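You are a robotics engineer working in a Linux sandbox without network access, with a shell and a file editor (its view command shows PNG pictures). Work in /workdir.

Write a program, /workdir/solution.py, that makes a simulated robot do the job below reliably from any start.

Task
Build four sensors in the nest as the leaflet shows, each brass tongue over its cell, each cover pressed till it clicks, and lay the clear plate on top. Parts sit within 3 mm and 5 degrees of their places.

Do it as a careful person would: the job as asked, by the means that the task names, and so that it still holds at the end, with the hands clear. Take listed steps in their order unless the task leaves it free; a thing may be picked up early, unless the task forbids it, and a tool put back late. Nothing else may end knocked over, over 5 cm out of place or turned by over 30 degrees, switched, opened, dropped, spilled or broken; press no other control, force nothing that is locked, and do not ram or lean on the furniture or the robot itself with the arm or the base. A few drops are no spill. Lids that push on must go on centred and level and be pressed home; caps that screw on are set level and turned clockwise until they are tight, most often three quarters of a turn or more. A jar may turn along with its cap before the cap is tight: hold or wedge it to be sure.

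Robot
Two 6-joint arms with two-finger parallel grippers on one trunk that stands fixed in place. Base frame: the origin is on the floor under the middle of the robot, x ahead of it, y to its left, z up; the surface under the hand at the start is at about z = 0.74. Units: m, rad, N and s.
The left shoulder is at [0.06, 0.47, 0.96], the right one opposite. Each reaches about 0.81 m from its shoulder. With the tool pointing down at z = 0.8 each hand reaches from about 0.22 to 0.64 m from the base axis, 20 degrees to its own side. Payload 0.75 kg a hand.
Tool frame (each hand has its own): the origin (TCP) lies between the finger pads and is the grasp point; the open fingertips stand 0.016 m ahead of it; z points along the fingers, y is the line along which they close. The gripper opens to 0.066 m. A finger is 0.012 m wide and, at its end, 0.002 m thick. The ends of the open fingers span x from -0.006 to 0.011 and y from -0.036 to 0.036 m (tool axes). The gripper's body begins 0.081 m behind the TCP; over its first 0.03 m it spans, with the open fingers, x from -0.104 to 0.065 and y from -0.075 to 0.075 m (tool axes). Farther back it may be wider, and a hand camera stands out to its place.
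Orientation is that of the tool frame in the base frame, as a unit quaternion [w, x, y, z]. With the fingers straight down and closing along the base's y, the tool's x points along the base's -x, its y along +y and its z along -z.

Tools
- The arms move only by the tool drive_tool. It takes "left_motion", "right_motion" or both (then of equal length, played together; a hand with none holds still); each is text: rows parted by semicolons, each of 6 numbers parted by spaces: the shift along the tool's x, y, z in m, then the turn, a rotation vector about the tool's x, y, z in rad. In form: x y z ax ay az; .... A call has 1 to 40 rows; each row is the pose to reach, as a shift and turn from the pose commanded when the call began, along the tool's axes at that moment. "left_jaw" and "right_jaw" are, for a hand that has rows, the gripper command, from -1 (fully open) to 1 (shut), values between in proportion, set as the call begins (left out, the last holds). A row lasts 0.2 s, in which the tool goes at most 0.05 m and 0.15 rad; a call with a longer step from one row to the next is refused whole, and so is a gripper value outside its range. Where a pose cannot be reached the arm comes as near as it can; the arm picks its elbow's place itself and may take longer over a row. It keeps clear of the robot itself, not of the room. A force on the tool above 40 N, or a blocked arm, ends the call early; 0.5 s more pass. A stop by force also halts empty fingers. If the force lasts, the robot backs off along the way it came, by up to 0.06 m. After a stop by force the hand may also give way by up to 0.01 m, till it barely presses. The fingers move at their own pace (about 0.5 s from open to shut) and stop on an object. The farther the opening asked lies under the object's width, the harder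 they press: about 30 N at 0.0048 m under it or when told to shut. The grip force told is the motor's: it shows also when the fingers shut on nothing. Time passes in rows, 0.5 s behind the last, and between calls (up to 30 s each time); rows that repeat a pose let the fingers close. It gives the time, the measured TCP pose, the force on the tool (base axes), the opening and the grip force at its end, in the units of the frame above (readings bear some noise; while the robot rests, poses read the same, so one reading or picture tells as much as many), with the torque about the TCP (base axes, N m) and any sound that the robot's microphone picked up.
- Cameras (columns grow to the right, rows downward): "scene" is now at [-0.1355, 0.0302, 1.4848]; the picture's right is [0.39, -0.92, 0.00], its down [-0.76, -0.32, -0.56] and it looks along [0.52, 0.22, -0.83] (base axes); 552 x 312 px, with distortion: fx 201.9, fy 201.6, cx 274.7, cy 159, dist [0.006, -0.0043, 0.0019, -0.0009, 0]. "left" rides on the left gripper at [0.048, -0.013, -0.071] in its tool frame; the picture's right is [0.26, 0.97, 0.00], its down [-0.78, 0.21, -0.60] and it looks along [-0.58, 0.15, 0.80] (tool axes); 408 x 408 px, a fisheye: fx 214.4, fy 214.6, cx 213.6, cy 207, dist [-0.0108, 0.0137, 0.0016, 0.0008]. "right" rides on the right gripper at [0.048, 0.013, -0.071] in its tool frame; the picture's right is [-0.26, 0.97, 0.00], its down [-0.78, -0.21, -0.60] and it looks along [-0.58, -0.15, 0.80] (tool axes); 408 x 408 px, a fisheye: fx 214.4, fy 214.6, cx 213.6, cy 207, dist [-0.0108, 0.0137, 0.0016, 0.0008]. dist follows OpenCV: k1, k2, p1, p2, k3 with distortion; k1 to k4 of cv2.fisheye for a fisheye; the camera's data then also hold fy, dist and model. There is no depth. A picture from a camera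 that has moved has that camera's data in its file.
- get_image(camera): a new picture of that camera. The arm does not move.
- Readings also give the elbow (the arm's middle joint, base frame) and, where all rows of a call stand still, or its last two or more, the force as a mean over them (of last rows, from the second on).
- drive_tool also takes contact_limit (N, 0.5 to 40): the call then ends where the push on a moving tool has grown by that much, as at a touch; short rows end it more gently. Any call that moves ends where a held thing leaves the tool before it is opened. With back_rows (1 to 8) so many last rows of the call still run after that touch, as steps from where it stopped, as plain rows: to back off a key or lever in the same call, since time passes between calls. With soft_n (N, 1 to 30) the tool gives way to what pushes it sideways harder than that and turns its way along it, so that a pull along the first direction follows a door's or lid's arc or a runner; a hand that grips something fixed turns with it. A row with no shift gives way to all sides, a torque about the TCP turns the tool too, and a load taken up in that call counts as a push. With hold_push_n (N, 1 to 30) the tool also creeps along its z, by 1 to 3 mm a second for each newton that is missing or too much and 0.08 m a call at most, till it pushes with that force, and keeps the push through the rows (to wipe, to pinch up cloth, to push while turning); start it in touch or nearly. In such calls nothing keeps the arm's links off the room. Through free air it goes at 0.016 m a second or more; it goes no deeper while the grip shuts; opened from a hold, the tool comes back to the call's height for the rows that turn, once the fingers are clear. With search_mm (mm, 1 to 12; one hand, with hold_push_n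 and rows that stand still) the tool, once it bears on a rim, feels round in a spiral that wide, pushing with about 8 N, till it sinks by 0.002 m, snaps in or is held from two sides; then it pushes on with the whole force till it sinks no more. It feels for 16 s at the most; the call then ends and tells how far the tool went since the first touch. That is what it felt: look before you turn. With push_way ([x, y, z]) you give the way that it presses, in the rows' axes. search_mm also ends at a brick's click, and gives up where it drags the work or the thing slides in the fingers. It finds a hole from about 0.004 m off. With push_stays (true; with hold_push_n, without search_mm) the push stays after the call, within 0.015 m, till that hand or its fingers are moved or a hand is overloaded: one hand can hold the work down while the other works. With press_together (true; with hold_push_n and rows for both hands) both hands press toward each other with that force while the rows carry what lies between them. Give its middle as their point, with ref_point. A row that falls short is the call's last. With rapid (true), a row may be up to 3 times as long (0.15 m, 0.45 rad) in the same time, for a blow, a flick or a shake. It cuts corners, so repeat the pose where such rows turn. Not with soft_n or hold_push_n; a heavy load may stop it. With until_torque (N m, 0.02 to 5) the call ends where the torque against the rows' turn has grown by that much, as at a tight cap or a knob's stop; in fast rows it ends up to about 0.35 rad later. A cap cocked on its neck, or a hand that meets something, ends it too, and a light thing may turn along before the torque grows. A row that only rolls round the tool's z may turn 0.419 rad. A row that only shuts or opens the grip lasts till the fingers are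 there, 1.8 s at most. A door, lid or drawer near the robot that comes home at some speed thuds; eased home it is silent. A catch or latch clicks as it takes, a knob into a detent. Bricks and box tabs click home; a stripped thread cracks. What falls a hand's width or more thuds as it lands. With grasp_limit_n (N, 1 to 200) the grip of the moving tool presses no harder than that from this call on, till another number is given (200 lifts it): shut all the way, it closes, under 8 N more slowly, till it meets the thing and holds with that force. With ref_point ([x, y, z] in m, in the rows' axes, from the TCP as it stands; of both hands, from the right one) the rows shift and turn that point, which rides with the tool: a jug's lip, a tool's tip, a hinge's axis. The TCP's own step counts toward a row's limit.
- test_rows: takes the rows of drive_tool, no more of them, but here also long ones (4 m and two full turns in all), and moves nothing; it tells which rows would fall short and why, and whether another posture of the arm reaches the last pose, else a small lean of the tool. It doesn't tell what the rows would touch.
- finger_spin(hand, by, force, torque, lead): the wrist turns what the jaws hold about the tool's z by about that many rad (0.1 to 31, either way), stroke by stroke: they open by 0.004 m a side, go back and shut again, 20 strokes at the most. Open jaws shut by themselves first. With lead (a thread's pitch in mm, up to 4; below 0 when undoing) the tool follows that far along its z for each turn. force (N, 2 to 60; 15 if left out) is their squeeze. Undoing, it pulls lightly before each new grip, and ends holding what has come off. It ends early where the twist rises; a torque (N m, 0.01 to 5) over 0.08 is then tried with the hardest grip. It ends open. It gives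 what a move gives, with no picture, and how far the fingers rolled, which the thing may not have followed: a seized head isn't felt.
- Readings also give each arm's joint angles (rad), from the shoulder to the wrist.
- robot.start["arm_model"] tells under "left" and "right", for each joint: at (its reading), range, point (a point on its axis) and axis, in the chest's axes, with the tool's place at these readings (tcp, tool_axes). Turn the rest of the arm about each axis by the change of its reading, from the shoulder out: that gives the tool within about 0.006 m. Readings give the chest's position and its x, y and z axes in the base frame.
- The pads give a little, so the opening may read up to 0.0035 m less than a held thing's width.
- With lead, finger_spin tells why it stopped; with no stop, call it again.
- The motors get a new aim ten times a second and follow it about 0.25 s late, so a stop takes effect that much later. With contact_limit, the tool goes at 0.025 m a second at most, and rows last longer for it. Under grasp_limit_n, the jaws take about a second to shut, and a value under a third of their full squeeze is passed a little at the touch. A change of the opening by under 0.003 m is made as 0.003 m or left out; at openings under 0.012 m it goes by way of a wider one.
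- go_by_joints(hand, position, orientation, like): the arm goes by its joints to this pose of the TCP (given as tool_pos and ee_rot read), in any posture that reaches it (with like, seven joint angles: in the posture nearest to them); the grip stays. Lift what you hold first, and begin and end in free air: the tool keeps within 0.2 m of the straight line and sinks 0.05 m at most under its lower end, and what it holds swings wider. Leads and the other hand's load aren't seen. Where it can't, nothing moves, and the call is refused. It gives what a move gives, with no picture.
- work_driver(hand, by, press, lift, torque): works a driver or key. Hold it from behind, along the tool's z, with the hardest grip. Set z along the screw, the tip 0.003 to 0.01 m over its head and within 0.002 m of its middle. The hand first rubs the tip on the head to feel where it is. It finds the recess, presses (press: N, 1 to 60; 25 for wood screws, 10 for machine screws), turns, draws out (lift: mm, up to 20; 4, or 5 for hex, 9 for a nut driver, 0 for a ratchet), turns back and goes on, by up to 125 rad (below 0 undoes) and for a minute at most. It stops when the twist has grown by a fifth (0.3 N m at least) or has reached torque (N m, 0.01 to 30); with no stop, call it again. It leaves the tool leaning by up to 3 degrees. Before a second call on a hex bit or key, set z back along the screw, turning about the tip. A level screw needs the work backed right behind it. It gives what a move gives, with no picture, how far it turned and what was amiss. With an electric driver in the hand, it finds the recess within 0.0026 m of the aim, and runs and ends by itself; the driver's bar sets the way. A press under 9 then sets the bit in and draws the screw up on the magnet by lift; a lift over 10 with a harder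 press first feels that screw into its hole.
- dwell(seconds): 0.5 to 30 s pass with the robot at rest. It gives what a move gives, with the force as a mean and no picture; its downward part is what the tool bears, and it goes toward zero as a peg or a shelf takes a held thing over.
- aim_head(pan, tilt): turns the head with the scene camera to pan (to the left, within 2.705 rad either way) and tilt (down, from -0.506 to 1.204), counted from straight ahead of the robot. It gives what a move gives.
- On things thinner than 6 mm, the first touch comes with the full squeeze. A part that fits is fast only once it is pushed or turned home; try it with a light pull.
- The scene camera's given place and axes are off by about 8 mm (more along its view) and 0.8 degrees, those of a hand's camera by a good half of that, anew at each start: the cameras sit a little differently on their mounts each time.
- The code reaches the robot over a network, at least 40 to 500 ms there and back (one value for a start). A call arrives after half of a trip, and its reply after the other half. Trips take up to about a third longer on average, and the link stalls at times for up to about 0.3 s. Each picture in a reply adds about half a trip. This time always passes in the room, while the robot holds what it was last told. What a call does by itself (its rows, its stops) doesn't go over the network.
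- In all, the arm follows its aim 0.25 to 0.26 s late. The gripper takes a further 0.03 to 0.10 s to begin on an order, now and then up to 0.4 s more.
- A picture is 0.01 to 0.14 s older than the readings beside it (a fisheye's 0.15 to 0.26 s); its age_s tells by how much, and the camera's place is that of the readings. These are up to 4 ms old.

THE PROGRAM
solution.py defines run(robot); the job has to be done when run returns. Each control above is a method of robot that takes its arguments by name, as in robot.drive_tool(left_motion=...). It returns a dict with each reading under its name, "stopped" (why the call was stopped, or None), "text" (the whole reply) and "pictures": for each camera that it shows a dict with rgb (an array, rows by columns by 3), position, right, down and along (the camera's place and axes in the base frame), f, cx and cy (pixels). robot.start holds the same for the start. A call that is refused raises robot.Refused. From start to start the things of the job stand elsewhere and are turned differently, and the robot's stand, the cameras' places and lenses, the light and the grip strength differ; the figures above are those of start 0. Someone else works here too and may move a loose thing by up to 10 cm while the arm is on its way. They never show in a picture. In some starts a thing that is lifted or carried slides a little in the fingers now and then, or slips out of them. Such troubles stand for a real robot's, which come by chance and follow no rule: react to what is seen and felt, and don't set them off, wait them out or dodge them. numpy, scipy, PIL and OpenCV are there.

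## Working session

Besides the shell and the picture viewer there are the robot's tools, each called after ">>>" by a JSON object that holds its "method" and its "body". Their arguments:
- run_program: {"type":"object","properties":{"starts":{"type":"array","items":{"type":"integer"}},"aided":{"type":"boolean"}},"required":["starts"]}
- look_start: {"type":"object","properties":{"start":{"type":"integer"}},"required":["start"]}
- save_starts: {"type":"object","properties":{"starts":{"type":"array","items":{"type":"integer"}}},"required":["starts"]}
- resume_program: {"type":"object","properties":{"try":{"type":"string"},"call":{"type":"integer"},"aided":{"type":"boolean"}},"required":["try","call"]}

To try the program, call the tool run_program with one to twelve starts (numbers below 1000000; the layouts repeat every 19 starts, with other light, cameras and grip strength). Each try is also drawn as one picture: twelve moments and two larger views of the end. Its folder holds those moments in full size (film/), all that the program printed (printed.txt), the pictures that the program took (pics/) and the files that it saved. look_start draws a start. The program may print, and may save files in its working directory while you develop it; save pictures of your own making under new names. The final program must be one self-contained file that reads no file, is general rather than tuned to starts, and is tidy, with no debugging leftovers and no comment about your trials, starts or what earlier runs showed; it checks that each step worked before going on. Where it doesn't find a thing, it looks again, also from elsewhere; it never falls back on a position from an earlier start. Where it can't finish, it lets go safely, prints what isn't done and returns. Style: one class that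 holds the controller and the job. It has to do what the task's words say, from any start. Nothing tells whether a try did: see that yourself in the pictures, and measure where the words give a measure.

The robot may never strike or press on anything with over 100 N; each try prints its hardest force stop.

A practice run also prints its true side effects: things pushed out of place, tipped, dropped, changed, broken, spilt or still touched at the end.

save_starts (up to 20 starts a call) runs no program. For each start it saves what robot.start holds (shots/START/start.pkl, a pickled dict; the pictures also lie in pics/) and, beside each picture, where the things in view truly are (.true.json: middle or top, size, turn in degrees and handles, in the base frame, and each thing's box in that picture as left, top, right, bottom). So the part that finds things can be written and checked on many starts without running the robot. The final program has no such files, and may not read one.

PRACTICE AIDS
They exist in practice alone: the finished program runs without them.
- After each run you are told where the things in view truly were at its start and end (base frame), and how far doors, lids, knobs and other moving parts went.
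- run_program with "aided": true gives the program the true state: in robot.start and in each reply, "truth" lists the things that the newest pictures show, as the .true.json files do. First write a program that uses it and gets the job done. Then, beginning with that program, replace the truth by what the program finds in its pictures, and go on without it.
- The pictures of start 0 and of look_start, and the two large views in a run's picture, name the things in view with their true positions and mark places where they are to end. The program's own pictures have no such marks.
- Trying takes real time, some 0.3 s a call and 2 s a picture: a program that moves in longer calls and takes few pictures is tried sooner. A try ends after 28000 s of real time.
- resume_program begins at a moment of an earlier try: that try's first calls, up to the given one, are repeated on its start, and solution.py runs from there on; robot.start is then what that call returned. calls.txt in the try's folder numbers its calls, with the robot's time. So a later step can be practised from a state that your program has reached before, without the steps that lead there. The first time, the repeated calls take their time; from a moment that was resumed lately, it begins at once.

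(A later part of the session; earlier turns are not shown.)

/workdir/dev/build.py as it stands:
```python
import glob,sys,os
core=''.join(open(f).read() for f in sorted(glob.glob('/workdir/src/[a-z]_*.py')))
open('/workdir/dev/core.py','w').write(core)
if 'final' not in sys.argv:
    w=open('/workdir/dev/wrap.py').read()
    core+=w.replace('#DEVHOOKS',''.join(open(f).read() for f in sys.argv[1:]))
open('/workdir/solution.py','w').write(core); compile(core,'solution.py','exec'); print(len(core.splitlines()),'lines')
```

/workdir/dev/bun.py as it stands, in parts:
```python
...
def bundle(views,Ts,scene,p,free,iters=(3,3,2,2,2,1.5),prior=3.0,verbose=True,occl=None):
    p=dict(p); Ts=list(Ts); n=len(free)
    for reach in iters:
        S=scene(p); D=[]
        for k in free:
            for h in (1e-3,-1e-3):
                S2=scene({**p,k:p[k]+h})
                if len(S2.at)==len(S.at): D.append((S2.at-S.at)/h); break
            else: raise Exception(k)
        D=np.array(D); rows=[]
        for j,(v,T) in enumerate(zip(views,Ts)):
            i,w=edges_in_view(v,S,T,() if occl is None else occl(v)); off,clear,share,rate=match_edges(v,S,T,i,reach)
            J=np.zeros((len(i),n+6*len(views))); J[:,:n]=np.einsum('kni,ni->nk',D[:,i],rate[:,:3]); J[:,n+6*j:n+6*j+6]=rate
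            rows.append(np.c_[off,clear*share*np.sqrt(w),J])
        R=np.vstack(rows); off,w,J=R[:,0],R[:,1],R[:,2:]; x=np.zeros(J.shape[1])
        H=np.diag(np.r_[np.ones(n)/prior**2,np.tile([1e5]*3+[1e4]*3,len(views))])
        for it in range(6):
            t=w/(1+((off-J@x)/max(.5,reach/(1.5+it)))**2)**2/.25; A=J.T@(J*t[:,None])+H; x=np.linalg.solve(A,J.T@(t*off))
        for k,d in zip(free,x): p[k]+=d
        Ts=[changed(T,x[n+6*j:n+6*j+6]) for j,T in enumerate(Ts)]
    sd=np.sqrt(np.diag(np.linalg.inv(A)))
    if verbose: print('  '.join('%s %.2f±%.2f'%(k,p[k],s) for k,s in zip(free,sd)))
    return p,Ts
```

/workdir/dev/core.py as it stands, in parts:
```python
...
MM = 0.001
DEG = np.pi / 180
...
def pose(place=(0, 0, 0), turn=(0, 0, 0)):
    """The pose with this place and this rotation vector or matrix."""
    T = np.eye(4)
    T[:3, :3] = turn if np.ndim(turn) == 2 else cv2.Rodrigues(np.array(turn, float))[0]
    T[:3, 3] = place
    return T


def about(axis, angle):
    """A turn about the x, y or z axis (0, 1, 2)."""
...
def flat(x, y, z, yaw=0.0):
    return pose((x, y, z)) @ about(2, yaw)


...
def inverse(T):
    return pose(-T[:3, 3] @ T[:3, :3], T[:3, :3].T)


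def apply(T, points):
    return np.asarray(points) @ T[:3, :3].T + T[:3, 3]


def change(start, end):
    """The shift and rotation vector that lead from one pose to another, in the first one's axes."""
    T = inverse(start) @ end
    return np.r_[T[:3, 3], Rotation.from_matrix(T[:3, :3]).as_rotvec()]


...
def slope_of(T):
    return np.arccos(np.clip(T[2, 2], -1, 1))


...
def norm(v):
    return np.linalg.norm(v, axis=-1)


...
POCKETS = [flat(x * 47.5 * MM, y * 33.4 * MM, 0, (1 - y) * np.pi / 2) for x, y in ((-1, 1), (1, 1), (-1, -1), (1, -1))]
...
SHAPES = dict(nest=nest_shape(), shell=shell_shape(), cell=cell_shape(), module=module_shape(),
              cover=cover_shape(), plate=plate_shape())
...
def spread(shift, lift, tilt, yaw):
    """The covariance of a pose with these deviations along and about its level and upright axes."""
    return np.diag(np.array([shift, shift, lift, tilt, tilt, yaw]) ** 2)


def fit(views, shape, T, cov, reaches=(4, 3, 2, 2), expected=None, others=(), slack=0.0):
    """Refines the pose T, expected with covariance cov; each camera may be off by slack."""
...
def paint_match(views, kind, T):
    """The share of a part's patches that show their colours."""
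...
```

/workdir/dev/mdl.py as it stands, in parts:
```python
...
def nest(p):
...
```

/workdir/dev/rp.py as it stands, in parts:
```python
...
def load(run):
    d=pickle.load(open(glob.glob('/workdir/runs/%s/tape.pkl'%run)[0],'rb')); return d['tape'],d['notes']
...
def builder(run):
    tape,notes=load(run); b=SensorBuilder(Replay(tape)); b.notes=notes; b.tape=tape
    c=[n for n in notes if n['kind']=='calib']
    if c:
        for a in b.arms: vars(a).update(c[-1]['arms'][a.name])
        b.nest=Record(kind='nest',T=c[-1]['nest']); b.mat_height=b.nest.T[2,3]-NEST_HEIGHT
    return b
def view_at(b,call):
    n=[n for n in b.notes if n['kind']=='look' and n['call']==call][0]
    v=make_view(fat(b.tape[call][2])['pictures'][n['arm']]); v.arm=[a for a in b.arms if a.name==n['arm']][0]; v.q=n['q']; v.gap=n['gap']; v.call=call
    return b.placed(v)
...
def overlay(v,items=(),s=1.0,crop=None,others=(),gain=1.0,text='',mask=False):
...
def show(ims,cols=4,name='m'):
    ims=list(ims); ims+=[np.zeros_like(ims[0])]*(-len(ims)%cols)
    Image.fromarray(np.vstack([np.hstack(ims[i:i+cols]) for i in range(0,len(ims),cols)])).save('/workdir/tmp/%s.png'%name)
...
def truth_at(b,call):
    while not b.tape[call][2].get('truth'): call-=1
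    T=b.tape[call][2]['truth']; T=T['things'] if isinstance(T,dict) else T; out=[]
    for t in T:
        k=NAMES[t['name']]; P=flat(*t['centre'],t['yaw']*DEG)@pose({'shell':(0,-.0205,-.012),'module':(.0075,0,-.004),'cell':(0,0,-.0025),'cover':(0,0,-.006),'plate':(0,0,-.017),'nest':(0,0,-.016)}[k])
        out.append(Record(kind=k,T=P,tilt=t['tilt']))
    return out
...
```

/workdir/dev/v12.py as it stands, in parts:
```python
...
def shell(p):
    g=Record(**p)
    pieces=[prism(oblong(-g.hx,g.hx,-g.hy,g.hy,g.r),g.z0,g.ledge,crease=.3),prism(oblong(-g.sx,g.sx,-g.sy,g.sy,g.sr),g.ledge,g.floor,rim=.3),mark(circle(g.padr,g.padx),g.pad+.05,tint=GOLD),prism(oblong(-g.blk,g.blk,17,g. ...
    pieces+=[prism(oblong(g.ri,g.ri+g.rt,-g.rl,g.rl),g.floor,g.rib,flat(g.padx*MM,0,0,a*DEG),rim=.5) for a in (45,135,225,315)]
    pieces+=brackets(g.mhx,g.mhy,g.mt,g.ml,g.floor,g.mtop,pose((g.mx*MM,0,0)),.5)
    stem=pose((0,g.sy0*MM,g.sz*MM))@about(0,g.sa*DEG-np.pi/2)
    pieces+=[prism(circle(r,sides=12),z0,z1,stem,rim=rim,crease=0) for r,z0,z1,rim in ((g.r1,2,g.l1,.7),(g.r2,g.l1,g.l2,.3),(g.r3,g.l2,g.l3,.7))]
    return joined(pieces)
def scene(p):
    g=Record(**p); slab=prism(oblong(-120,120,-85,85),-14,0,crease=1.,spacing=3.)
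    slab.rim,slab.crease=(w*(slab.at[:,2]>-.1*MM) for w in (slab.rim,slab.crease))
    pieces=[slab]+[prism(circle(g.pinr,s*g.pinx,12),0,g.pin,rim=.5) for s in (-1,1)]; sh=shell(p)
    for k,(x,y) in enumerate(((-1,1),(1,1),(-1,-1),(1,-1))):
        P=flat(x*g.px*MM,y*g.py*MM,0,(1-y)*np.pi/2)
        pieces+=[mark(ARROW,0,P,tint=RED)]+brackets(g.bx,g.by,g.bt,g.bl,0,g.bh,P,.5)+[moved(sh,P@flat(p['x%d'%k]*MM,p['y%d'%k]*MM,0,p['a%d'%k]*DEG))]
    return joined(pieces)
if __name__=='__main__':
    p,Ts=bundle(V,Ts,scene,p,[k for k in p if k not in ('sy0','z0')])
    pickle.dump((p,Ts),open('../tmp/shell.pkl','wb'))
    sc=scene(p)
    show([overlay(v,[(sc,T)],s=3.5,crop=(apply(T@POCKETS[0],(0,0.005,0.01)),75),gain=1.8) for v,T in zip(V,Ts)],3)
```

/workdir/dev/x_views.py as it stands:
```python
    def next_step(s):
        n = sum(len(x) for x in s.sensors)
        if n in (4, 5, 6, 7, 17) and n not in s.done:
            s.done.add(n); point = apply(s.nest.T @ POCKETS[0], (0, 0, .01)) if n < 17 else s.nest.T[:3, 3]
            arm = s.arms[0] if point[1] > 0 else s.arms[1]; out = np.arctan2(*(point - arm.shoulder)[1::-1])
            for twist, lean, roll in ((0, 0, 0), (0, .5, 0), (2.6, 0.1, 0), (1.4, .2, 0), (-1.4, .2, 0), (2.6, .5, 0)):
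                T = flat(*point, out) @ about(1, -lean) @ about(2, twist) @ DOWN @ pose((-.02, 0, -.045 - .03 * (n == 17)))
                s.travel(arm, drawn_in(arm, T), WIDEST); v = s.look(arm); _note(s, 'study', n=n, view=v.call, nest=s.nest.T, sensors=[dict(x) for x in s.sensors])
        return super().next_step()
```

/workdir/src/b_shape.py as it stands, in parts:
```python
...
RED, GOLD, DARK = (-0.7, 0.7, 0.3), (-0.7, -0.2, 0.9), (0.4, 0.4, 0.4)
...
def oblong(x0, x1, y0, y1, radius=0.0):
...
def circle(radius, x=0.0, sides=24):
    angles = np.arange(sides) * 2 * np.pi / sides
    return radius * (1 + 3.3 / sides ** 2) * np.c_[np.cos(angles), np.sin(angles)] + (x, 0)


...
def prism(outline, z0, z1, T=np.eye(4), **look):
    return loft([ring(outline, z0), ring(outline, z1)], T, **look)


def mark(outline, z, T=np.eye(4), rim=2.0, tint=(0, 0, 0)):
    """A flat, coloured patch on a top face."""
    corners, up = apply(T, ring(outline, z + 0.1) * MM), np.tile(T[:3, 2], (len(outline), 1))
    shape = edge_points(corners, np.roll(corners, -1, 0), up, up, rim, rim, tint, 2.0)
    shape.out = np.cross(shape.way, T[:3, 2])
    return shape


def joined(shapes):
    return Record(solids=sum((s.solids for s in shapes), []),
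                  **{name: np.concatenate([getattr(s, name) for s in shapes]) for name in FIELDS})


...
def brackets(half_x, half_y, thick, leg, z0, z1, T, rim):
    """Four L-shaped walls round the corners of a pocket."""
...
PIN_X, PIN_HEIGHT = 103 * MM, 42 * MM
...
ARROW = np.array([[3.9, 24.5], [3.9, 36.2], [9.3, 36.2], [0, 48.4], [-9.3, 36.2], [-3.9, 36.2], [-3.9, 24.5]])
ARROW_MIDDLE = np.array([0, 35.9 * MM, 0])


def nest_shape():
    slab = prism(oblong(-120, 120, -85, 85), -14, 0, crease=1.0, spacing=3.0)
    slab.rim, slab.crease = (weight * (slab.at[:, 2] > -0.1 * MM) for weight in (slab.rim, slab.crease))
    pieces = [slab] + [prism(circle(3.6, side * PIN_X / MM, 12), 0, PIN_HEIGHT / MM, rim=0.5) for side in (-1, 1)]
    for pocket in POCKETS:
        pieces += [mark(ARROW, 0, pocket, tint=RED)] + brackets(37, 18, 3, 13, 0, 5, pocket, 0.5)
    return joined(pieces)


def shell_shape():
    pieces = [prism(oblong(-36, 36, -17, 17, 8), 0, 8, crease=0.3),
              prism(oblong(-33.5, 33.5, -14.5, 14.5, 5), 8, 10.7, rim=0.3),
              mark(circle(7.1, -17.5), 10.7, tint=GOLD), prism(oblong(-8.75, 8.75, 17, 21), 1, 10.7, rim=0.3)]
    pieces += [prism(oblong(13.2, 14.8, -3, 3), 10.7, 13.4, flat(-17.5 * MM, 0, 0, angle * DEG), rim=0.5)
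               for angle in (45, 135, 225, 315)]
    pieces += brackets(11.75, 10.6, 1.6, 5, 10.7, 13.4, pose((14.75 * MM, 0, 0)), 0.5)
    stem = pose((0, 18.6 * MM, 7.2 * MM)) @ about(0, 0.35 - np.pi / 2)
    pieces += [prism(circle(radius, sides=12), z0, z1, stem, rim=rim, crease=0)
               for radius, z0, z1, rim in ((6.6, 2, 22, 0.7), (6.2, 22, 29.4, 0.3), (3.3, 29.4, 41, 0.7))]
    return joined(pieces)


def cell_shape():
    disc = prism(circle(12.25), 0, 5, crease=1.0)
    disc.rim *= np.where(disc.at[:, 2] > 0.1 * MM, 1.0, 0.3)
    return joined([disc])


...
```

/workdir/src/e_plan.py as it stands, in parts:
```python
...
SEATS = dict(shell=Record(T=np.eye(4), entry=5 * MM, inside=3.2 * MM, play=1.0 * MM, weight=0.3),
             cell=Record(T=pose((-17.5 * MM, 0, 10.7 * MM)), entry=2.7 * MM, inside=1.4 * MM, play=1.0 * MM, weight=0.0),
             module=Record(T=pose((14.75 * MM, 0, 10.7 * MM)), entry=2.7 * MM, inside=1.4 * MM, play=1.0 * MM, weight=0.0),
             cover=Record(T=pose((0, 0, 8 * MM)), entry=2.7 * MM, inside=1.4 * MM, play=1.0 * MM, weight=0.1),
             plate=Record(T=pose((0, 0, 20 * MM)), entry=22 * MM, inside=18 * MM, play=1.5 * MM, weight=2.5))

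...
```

View /workdir/tmp/m.png

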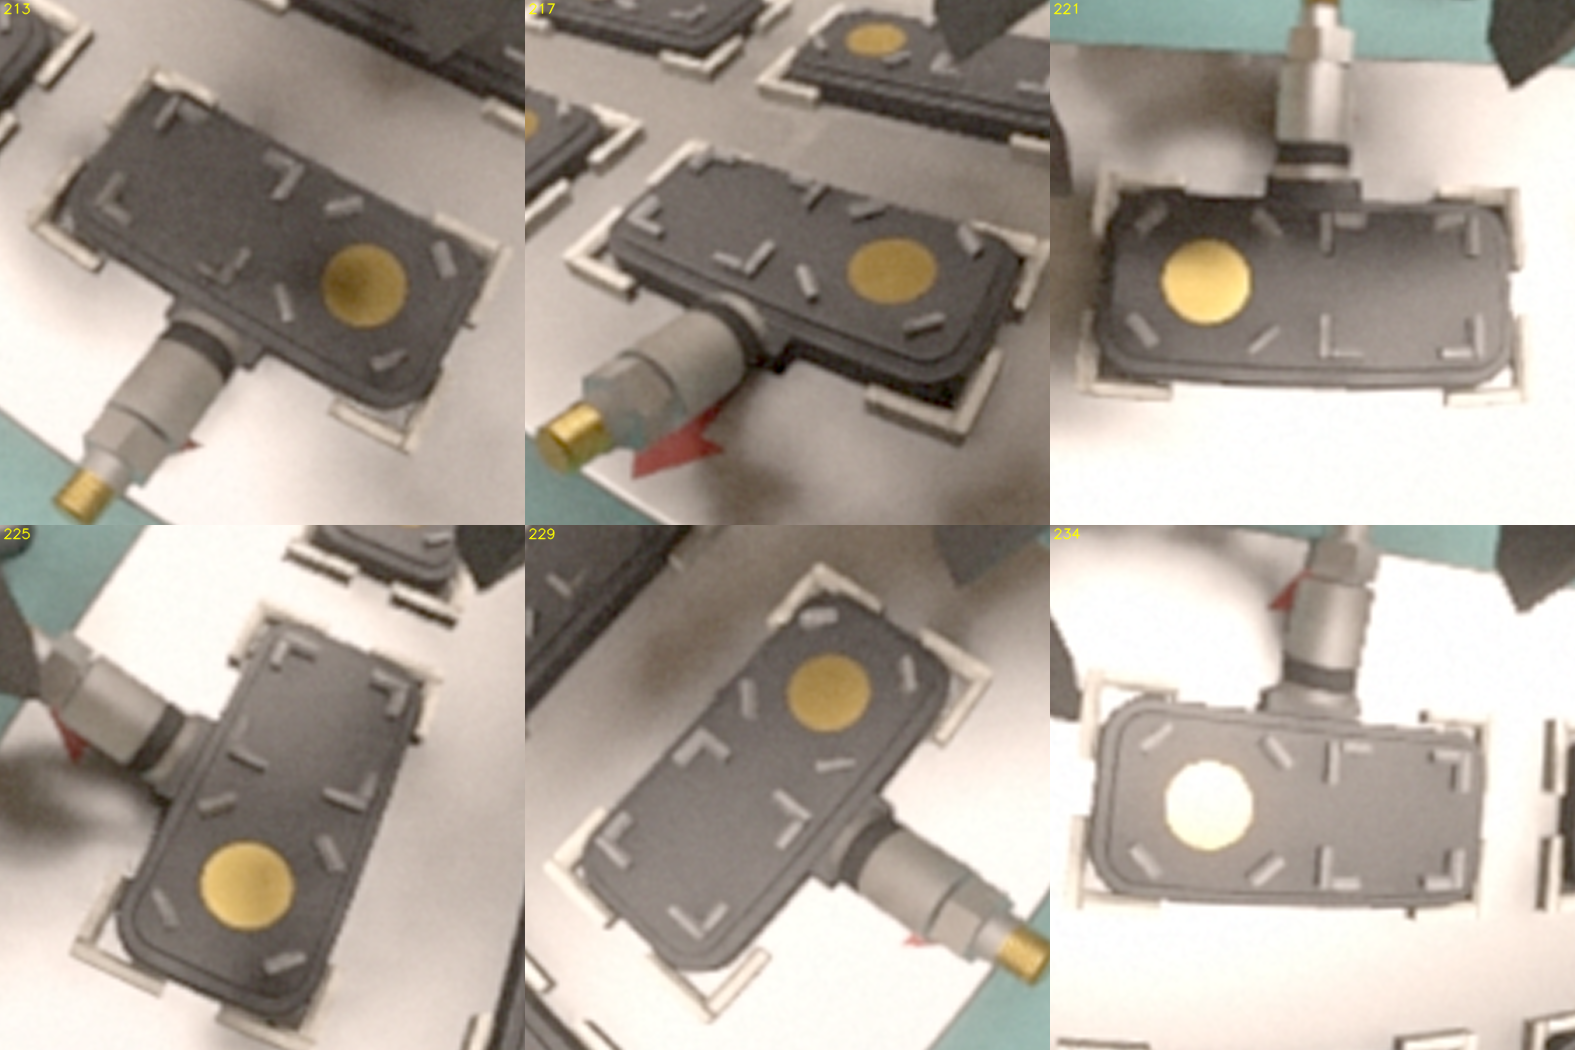

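```bash
cd /workdir/dev; sed -i 's/    p=dict(p); Ts=list(Ts); n=len(free)/    p={k:v+(np.random.uniform(-.02,.02) if k in free else 0) for k,v in p.items()}; Ts=list(Ts); n=len(free)/' bun.py; time python3 v12.py
```

```text
hx 36.49±0.04  hy 17.05±0.02  r 7.79±0.12  ledge 7.09±0.06  sx 34.09±0.07  sy 14.78±0.03  sr 5.84±0.23  floor 12.35±0.06  pad 9.41±3.00  padr 7.21±3.00  padx -17.74±0.04  blk 8.96±0.10  blky 21.65±0.16  blkz 6.48±0.22  rib 12.44±0.09  ri 12.90±0.05  rt 2.26±0.06  rl 3.11±0.05  mx 15.29±0.03  mhx 11.84±0.04  mhy 10.66±0.05  mt 2.06±0.05  ml 5.30±0.06  mtop 12.60±0.07  sz 5.91±0.14  sa 19.99±0.28  r1 6.78±0.03  l1 22.84±0.12  r2 6.40±0.08  l2 30.18±0.14  r3 3.50±0.05  l3 40.84±0.10  px 47.64±0.02  py 33.47±0.02  bx 37.83±0.03  by 18.66±0.03  bt 2.39±0.03  bl 14.02±0.06  bh 5.11±0.05  pin 40.24±0.20  pinx 103.38±0.05  pinr 3.91±0.03  x0 -0.38±0.04  y0 -0.41±0.03  a0 -0.45±0.05  x1 1.07±0.07  y1 0.32±0.05  a1 -0.00±0.09  x2 0.14±0.05  y2 0.16±0.05  a2 0.75±0.07  x3 0.07±0.07  y3 0.57±0.06  a3 0.09±0.10
real	0m8.188s
user	0m9.065s
sys	0m0.177s
```

View /workdir/tmp/m.png

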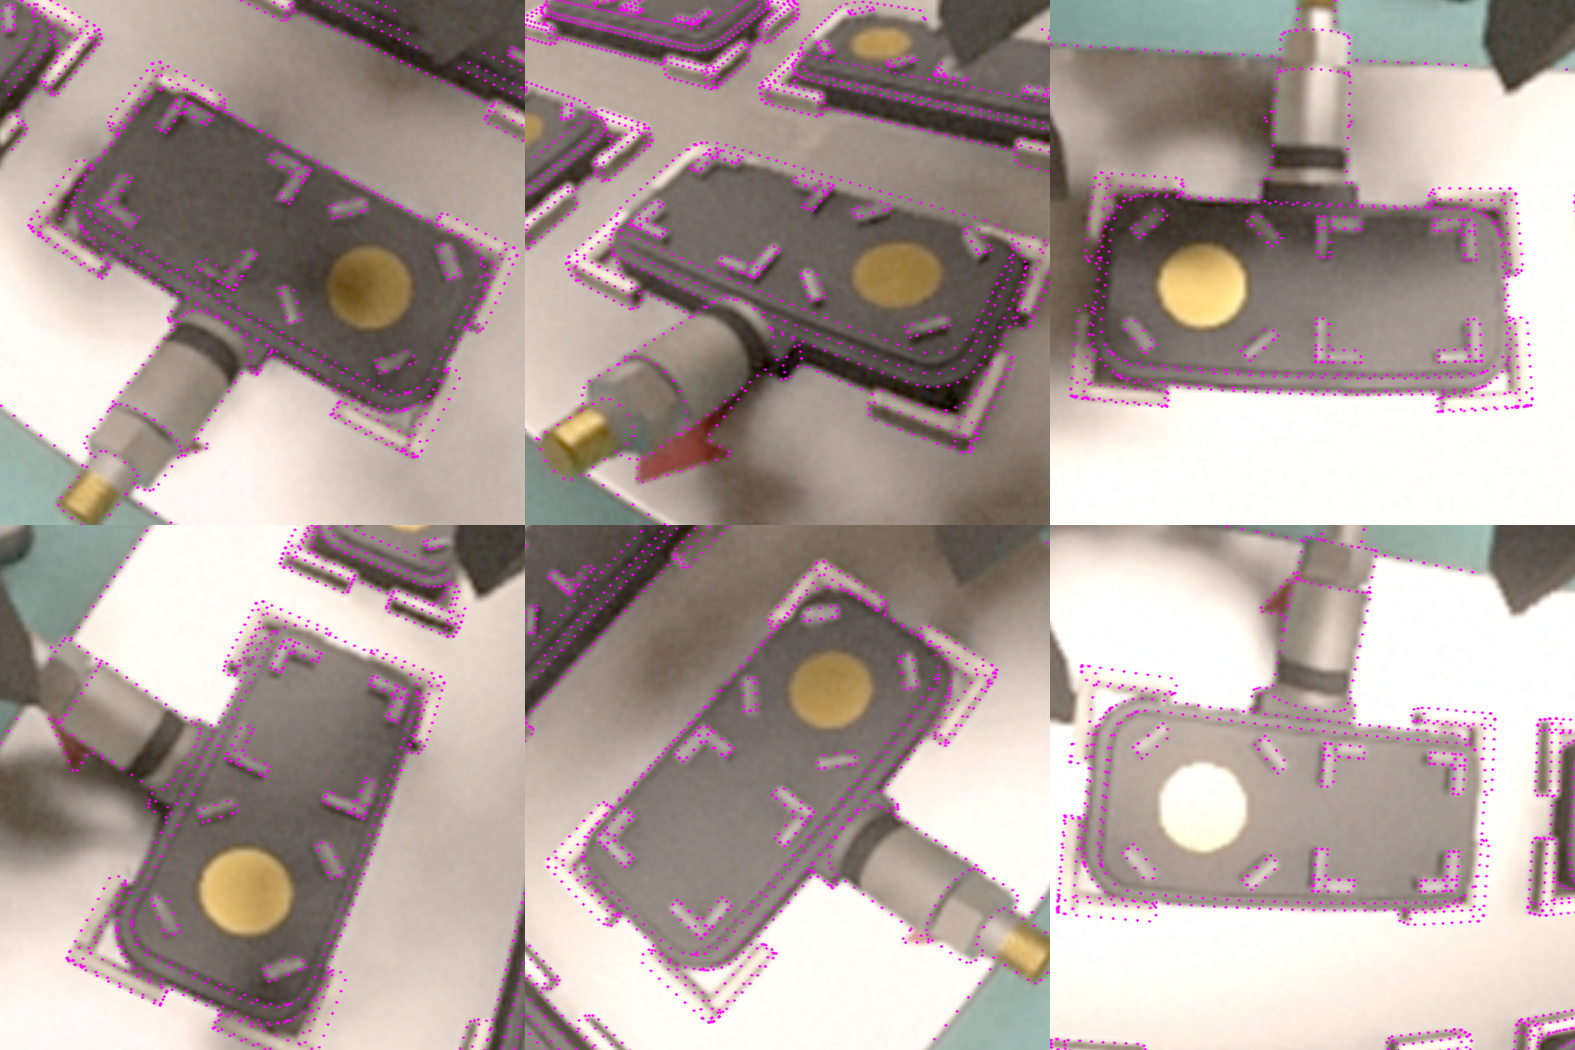

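```bash
cd /workdir/dev; sed -i 's/g.pad+.05,tint=GOLD/g.floor,tint=GOLD/' v12.py; python3 - <<'E'
import re
s=open('v12.py').read()
s=s[:s.index("if __name__")]+'''if __name__=='__main__':
    T0=Ts
    for ledge,floor,rib in ((8,10.7,13.4),(6,9,12),(7,10,12.6)):
        q,Ts=bundle(V,T0,scene,{**p,'ledge':ledge,'floor':floor,'rib':rib,'mtop':rib,'blkz':ledge,'sz':6,'bx':37.6,'by':18.6,'bt':2.4},[k for k in p if k not in ('sy0','z0','pad')],iters=(2,2,2,1.5,1.5,1.5))
    p=q
    pickle.dump((p,Ts),open('../tmp/shell.pkl','wb'))
    sc=scene(p)
    show([overlay(v,[(sc,T)],s=3.5,crop=(apply(T@POCKETS[0],(0,0.005,0.01)),75),gain=1.8) for v,T in zip(V,Ts)],3)
'''
open('v12.py','w').write(s)
E
time python3 v12.py
```

```text
hx 36.41±0.04  hy 17.07±0.02  r 7.75±0.12  ledge 7.08±0.06  sx 33.49±0.06  sy 14.87±0.03  sr 4.94±0.24  floor 9.69±0.05  padr 7.16±0.02  padx -17.75±0.03  blk 8.93±0.10  blky 21.59±0.16  blkz 6.63±0.21  rib 12.63±0.09  ri 13.11±0.05  rt 2.07±0.07  rl 3.15±0.05  mx 15.26±0.04  mhx 12.18±0.04  mhy 11.09±0.04  mt 1.72±0.05  ml 5.71±0.07  mtop 12.75±0.07  sz 6.00±0.14  sa 19.85±0.27  r1 6.78±0.03  l1 22.76±0.12  r2 6.37±0.08  l2 30.11±0.13  r3 3.50±0.05  l3 40.78±0.10  px 47.65±0.02  py 33.47±0.02  bx 37.79±0.03  by 18.62±0.03  bt 2.43±0.03  bl 13.98±0.06  bh 5.07±0.05  pin 40.35±0.20  pinx 103.37±0.05  pinr 3.90±0.03  x0 -0.39±0.04  y0 -0.40±0.03  a0 -0.48±0.04  x1 0.90±0.07  y1 0.32±0.05  a1 -0.13±0.09  x2 0.21±0.04  y2 0.19±0.04  a2 0.78±0.06  x3 0.21±0.07  y3 0.61±0.05  a3 0.22±0.09
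hx 36.41±0.04  hy 17.07±0.02  r 7.75±0.12  ledge 7.08±0.06  sx 33.50±0.06  sy 14.87±0.03  sr 4.96±0.24  floor 9.69±0.05  padr 7.16±0.02  padx -17.75±0.03  blk 8.93±0.10  blky 21.59±0.16  blkz 6.63±0.21  rib 12.62±0.09  ri 13.09±0.05  rt 2.09±0.07  rl 3.16±0.05  mx 15.26±0.04  mhx 12.17±0.04  mhy 11.09±0.04  mt 1.73±0.05  ml 5.71±0.07  mtop 12.75±0.07  sz 6.01±0.14  sa 19.85±0.27  r1 6.78±0.03  l1 22.76±0.12  r2 6.38±0.08  l2 30.11±0.13  r3 3.50±0.05  l3 40.78±0.10  px 47.65±0.02  py 33.47±0.02  bx 37.80±0.03  by 18.62±0.03  bt 2.43±0.03  bl 13.98±0.06  bh 5.08±0.05  pin 40.37±0.20  pinx 103.37±0.05  pinr 3.90±0.03  x0 -0.39±0.04  y0 -0.41±0.03  a0 -0.48±0.04  x1 0.89±0.07  y1 0.32±0.05  a1 -0.13±0.09  x2 0.20±0.04  y2 0.19±0.04  a2 0.78±0.06  x3 0.21±0.07  y3 0.60±0.05  a3 0.22±0.09
hx 36.42±0.04  hy 17.07±0.02  r 7.75±0.12  ledge 7.07±0.06  sx 33.49±0.06  sy 14.87±0.03  sr 4.95±0.24  floor 9.69±0.05  padr 7.16±0.02  padx -17.75±0.03  blk 8.93±0.10  blky 21.59±0.16  blkz 6.62±0.21  rib 12.61±0.09  ri 13.09±0.05  rt 2.09±0.07  rl 3.15±0.05  mx 15.26±0.04  mhx 12.18±0.04  mhy 11.09±0.04  mt 1.72±0.05  ml 5.71±0.07  mtop 12.75±0.07  sz 6.00±0.14  sa 19.86±0.27  r1 6.78±0.04  l1 22.76±0.12  r2 6.37±0.08  l2 30.12±0.13  r3 3.50±0.05  l3 40.78±0.10  px 47.65±0.02  py 33.47±0.02  bx 37.79±0.03  by 18.62±0.03  bt 2.43±0.03  bl 13.98±0.06  bh 5.07±0.05  pin 40.35±0.19  pinx 103.37±0.05  pinr 3.90±0.03  x0 -0.39±0.04  y0 -0.40±0.03  a0 -0.48±0.04  x1 0.90±0.07  y1 0.32±0.05  a1 -0.13±0.09  x2 0.21±0.04  y2 0.19±0.04  a2 0.78±0.06  x3 0.20±0.07  y3 0.61±0.05  a3 0.22±0.09
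real	0m16.655s
user	0m19.223s
sys	0m0.160s
```

View /workdir/tmp/m.png

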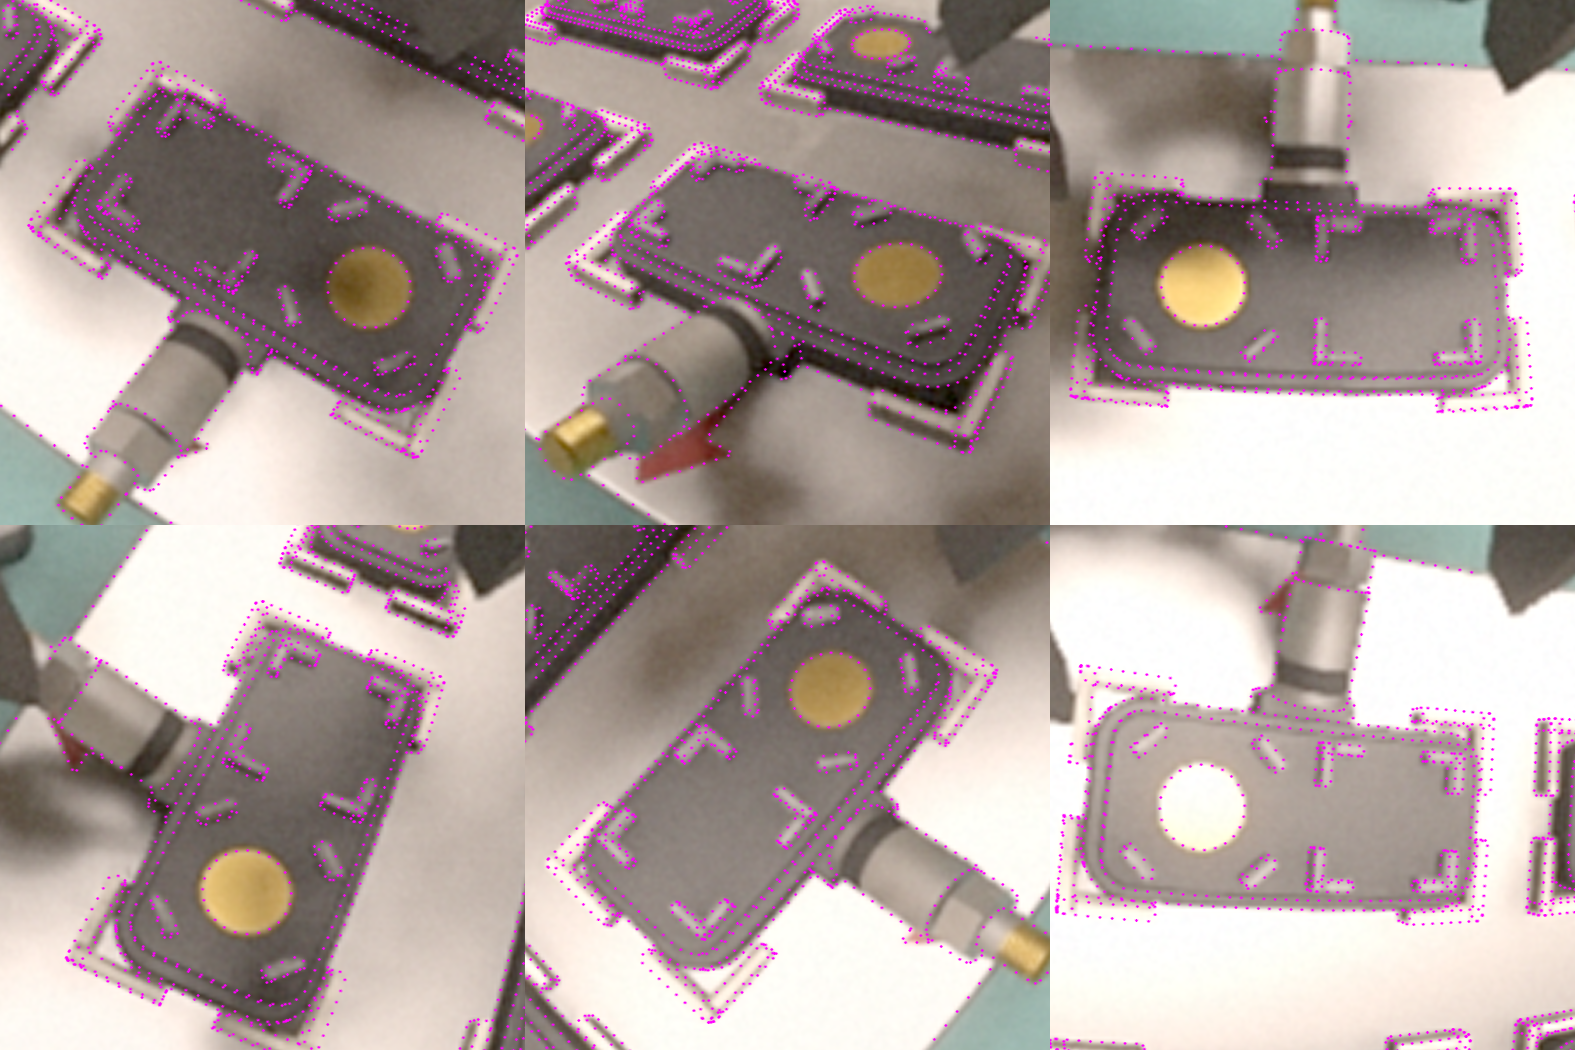

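```bash
cd /workdir/dev; cat > v13.py <<'E'
from rp import *
b=builder('013_start5')
F=[n for n in b.notes if n['kind']=='fit' and n['what']=='cell']
ims=[]
for n in F[:7]+F[-2:]:
    v=view_at(b,n['view']); t=[x for x in truth_at(b,n['view']) if x.kind=='cell']; t=min(t,key=lambda x:norm(x.T[:3,3]-n['T'][:3,3]))
    print(n['view'],n['how'],n['T'][:3,3],'truth',t.T[:3,3],t.tilt,'slope',slope_of(n['T'])/DEG, 'tool',(v.T@inverse(v.arm.mount))[:3,3], 'nest z',b.nest.T[2,3])
    ims.append(overlay(v,[(SHAPES['cell'],n['T'])],s=4,crop=(n['T'][:3,3],62),gain=1.5,text=str(n['view'])))
show(ims,3)
E
python3 v13.py
```

```text
238 relocate [ 0.4426 -0.2292  0.757 ] truth [ 0.443  -0.232   0.7585] 0 slope 0.05767835137368426 tool [ 0.4469 -0.2269  0.8305] nest z 0.7638172299538856
240 relocate [ 0.4425 -0.2295  0.7587] truth [ 0.443  -0.232   0.7585] 0 slope 0.10898362034616439 tool [ 0.4448 -0.2292  0.7885] nest z 0.7638172299538856
250 held [ 0.424  -0.0609  0.8033] truth [ 0.426  -0.063   0.8025] 1 slope 5.517343550236238 tool [ 0.4237 -0.0556  0.8183] nest z 0.7638172299538856
252 held [ 0.4259 -0.06    0.7849] truth [ 0.428  -0.063   0.7845] 5 slope 1.4451892138427327 tool [ 0.4256 -0.0538  0.7999] nest z 0.7638172299538856
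256 held [ 0.4277 -0.0611  0.7768] truth [ 0.429  -0.065   0.7775] 6 slope 3.948123826998212 tool [ 0.4269 -0.0554  0.7926] nest z 0.7638172299538856
263 held [ 0.4264 -0.0614  0.7764] truth [ 0.428  -0.064   0.7765] 6 slope 4.841315357364492 tool [ 0.4255 -0.0555  0.792 ] nest z 0.7638172299538856
269 held [ 0.4262 -0.0614  0.7767] truth [ 0.428  -0.065   0.7765] 6 slope 5.335281299125791 tool [ 0.4253 -0.0554  0.7922] nest z 0.7638172299538856
318 held [ 0.4262 -0.0601  0.7773] truth [ 0.428  -0.063   0.7765] 5 slope 5.766737554471025 tool [ 0.4253 -0.0539  0.7919] nest z 0.7638172299538856
326 held [ 0.4276 -0.0602  0.777 ] truth [ 0.429  -0.063   0.7765] 5 slope 5.755696142524789 tool [ 0.4267 -0.054   0.7918] nest z 0.7638172299538856
```

View /workdir/tmp/m.png

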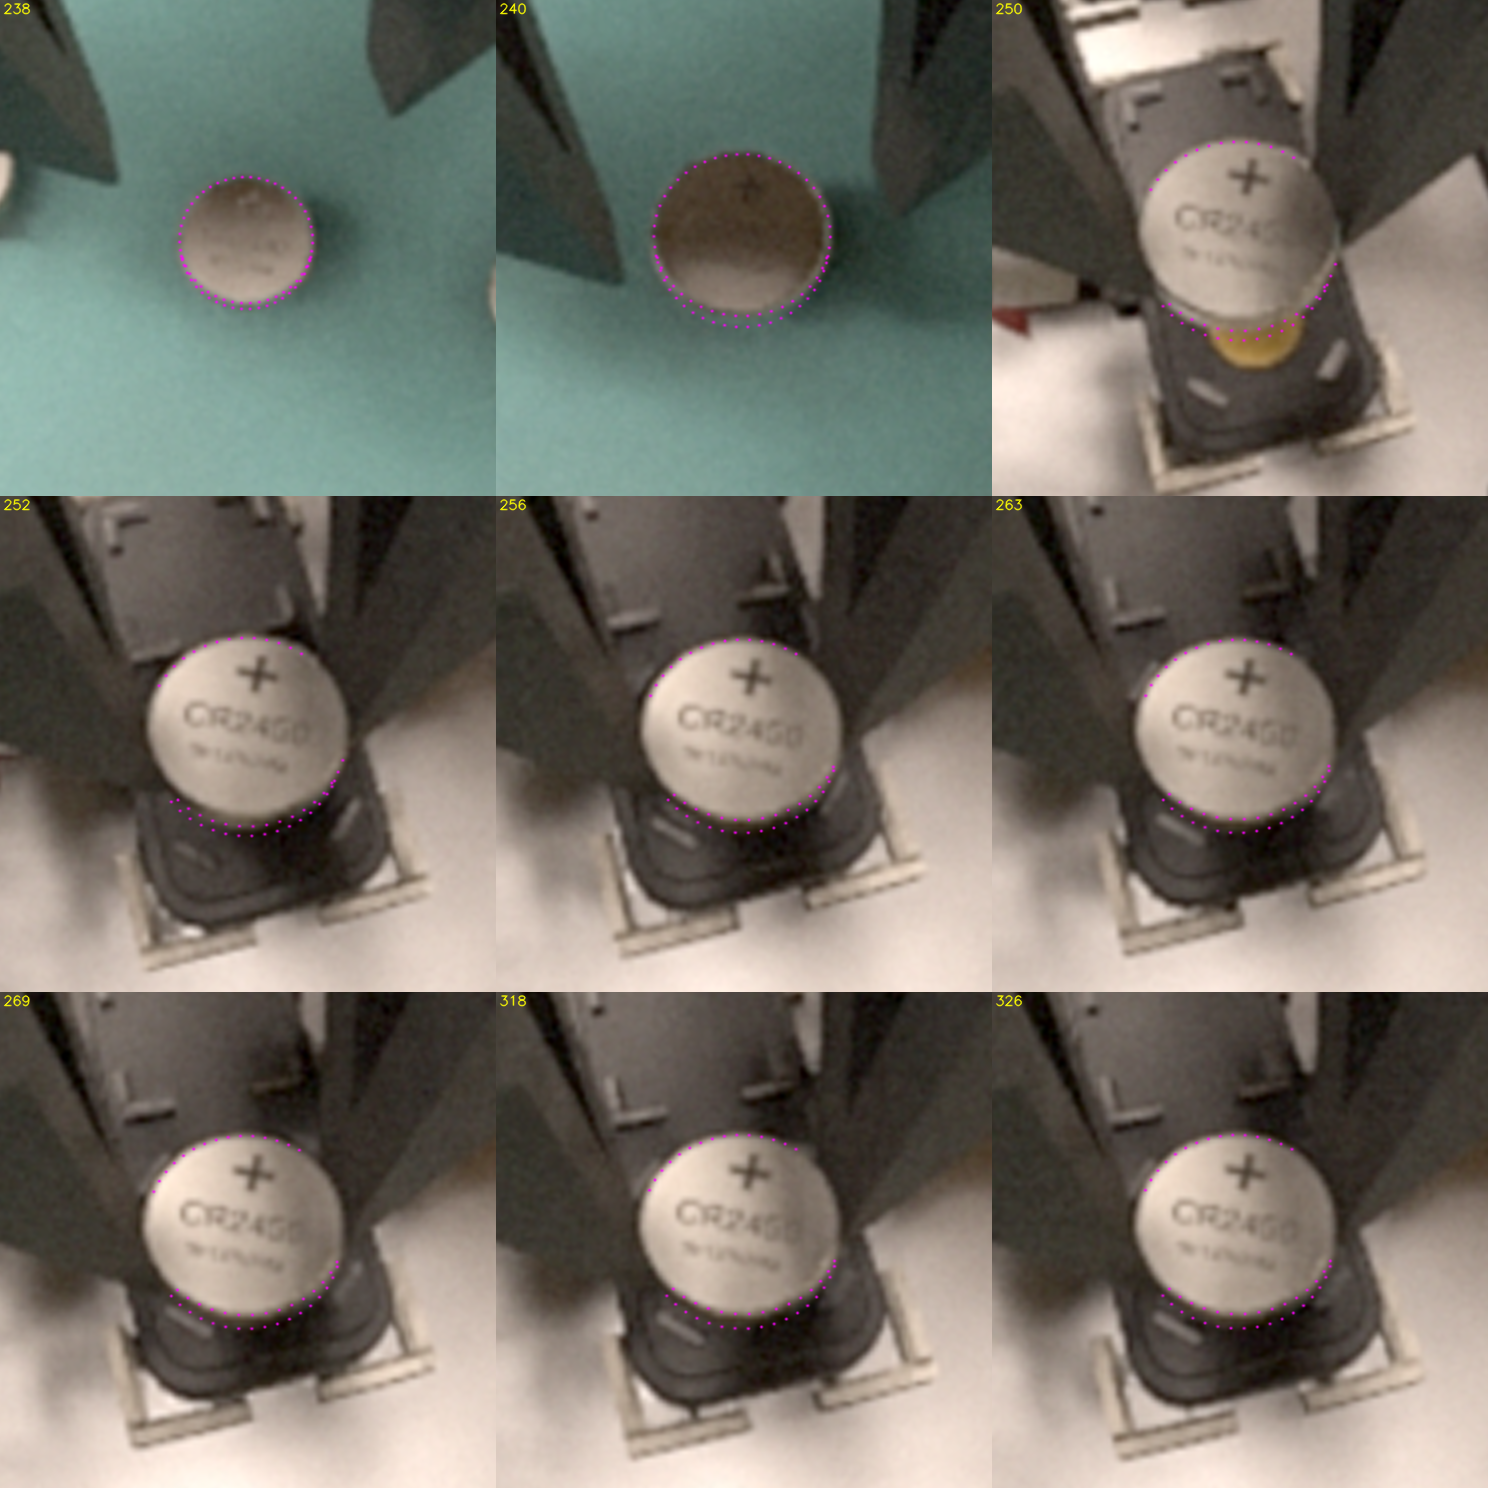

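```bash
cd /workdir; python3 - <<'E'
s=open('src/b_shape.py').read()
a=s.index('def shell_shape'); b=s.index('def cell_shape')
s=s[:a]+'''def shell_shape():
    pieces = [prism(oblong(-36.2, 36.2, -17, 17, 7.8), 0, LEDGE, crease=0.3),
              prism(oblong(-33.4, 33.4, -14.8, 14.8, 5), LEDGE, FLOOR, rim=0.3),
              mark(circle(7.1, CELL_X), FLOOR, tint=GOLD), prism(oblong(-8.9, 8.9, 17, 21.4), 1, 6.7, rim=0.3)]
    pieces += [prism(oblong(13.1, 15.1, -3.1, 3.1), FLOOR, FLOOR + 3, flat(CELL_X * MM, 0, 0, angle * DEG), rim=0.5)
               for angle in (45, 135, 225, 315)]
    pieces += brackets(12.15, 11.05, 1.7, 5.7, FLOOR, FLOOR + 3, pose((MODULE_X * MM, 0, 0)), 0.5)
    stem = pose((0, 18.6 * MM, 6 * MM)) @ about(0, 0.347 - np.pi / 2)
    pieces += [prism(circle(radius, sides=12), z0, z1, stem, rim=rim, crease=0)
               for radius, z0, z1, rim in ((6.75, 2, 22.7, 0.7), (6.35, 22.7, 30, 0.3), (3.5, 30, 40.7, 0.7))]
    return joined(pieces)


'''+s[b:]
s=s.replace('brackets(37, 18, 3, 13, 0, 5, pocket, 0.5)','brackets(37.7, 18.55, 2.4, 14, 0, 5, pocket, 0.5)').replace('circle(3.6, side * PIN_X / MM, 12), 0, PIN_HEIGHT / MM','circle(3.9, side * PIN_X / MM, 12), 0, 40.5')
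s=s.replace('ARROW_MIDDLE = np.array([0, 35.9 * MM, 0])','ARROW_MIDDLE = np.array([0, 35.9 * MM, 0])\nLEDGE, FLOOR, CELL_X, MODULE_X = 7.1, 9.7, -17.7, 15.2')
open('src/b_shape.py','w').write(s)
s=open('src/e_plan.py').read()
s=s.replace('pose((-17.5 * MM, 0, 10.7 * MM))','pose((CELL_X * MM, 0, FLOOR * MM))').replace('pose((14.75 * MM, 0, 10.7 * MM))','pose((MODULE_X * MM, 0, FLOOR * MM))').replace('pose((0, 0, 8 * MM))','pose((0, 0, LEDGE * MM))').replace('pose((0, 0, 20 * MM))','pose((0, 0, (LEDGE + 12) * MM))')
open('src/e_plan.py','w').write(s)
E
python3 dev/build.py dev/hooks.py dev/x_views.py; cut -c1-150 runs/013_start0/log.txt | tail -42; cd dev; cat > v14.py <<'E'
from rp import *
b=builder('013_start0')
L=[n['call'] for n in b.notes if n['kind']=='look']
print(L[-3:])
st=pickle.load(open('/workdir/runs/013_start0/tape.pkl','rb'))['states']; S=pickle.loads(st[max(st)].replace(b'solution',b'solution')) if 0 else None
ims=[]
for c in L[-2:]:
    v=view_at(b,c); t=[x for x in truth_at(b,c) if x.kind=='shell']; t=min(t,key=lambda x:norm(x.T[:2,3]-(.452,.243)))
    r=fit([v],SHAPES['shell'],t.T,spread(5*MM,3*MM,.008,.1),(8,6,4,3,2,2)); print(r.score,paint_match([v],'shell',r.T),change(t.T,r.T)*1e3)
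    ims.append(overlay(v,[(SHAPES['shell'],r.T)],s=2,gain=1.3))
show(ims,2)
E
python3 v14.py
```

```text
1493 lines
  83 nest [ 0.2  0.2 -0.1  0.5  0.7 -2.1]
  83 DOWN? False [0.6 0.4 3.8 0.6 0.3 4.0]
  86 home n=2 [-0.4  0.2  0.9 -0.3  0.2  0.8]
  88 held shell 0.39 352 [-0.1 -0.0 -0.2  1.3 -0.1 -2.1] sd [0.0 0.1 0.1 5.2 3.1 1.5] gap 32.8
  88 nest [-0.3  0.0  0.3 -0.5 -0.6  0.3]
  88 DOWN? True [ 0.3  0.2  0.7  0.3 -0.1  0.8]
  92 nest [ 0.1 -0.2 -0.6  5.2  2.3  1.0]
  92 shell 1 0.42 298 [ 0.1 -0.0  0.0 -0.0 -0.1 -4.0]
  92 SEATED shell 1 0.41 [ 0.2  0.0  0.2  2.4 -4.2 -3.5]
  92 PLAN shell 3 left  lean -9 cost 0.5 [477.7 381.8 749.3] slope 0
  96 relocate shell 0.48 [ -0.6   1.2   2.3 -18.5  -1.3   1.4]
  98 relocate shell 0.48 [-0.0  0.0  0.1  0.2 -1.8 -0.4]
  99 home n=1 [-0.4  2.0  2.0 -0.4  2.2  2.1]
 102 home n=3 [ 0.0  0.1 -1.1  0.0  0.1 -1.2]
 108 held shell 0.47 350 [-0.5 -0.1 -1.7 -2.9 36.4  0.4] sd [0.0 0.0 0.1 4.8 2.9 1.4] gap 32.8
 108 nest [ 0.8  1.6 -0.2  1.7  2.6  0.7]
 110 held shell 0.49 350 [ 0.0  0.0  0.1 -0.8  1.4  0.7] sd [0.0 0.0 0.1 4.9 3.0 1.3] gap 32.8
 110 nest [-0.0  0.0 -0.3  0.9  2.2 -1.5]
 113 home n=3 [-0.6  0.4 -0.2 -0.7  0.4 -0.5]
 115 held shell 0.43 351 [-0.0  0.0  0.2  4.0  9.5 -0.3] sd [0.0 0.1 0.1 5.4 4.1 1.4] gap 32.8
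 115 nest [ 0.1 -0.2  1.4 -6.3 -3.1  2.5]
 115 DOWN? True [0.5 0.1 0.7 0.5 0.1 0.3]
 119 nest [-0.1  0.2 -0.8 -2.7 -0.9 -1.3]
 119 shell 3 0.42 289 [ 0.3  0.3  0.0 -0.1  0.0 -1.0]
 119 SEATED shell 3 0.41 [ 0.3  0.4  0.6  9.4  9.3 -1.0]
 119 PLAN shell 0 left  lean -9 cost 0.6 [332.5 235.7 750.1] slope 0
 123 relocate shell 0.48 [ 0.1  0.5  2.2  2.0 12.3 -0.4]
 125 relocate shell 0.49 [ 0.1  0.1 -0.0  2.1  1.5 -0.2]
 126 home n=1 [-0.5  0.7  1.3 -0.5  0.6  1.0]
 129 home n=3 [-0.3  0.7 -0.3 -0.3  0.6 -0.6]
 135 held shell 0.31 347 [-0.2  0.0 -0.2  5.8 -4.2 -0.9] sd [0.0 0.1 0.1 5.5 4.3 1.9] gap 32.8
 135 nest [ 1.3 -1.6  0.1  4.6 -3.4  1.8]
 137 held shell 0.36 341 [-0.1  0.1 -0.1  8.9  2.0 -0.1] sd [0.0 0.0 0.1 5.1 3.9 1.8] gap 32.8
 137 nest [ 0.4 -0.0 -0.3  0.9  2.0 -0.4]
 139 home n=2 [ 0.8  0.5 -0.0  0.7  0.5  0.2]
 141 held shell 0.28 339 [ 0.0  0.1 -0.1  1.0 -7.1 -0.8] sd [0.0 0.1 0.1 6.0 5.1 2.1] gap 32.8
 141 nest [-0.4 -0.1  0.1 -1.1 -0.5 -0.8]
 141 DOWN? True [-0.0 -0.3  0.0 -0.0 -0.1  0.6]
 145 nest [-0.3 -0.0 -0.3  0.1  0.6  1.4]
 145 shell 0 0.28 292 [ 0.2 -0.2  0.0 -0.0  0.0  6.2]
 145 SEATED shell 0 0.30 [  0.2  -0.5   0.9 -41.9  -0.9   5.5]
 145 PLAN shell 2 left  lean -24 cost 1.0 [439.1 237.8 749.9] slope 1
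[141, 145, 149]
0.3822025778938909 1.0 [  0.7085   7.4552  -0.9763  -1.17     1.084  -32.8382]
0.1274571854143158 0.6666666666666666 [  4.0703   1.3197  -9.1233  -1.7318  -0.6378 -23.2668]
```

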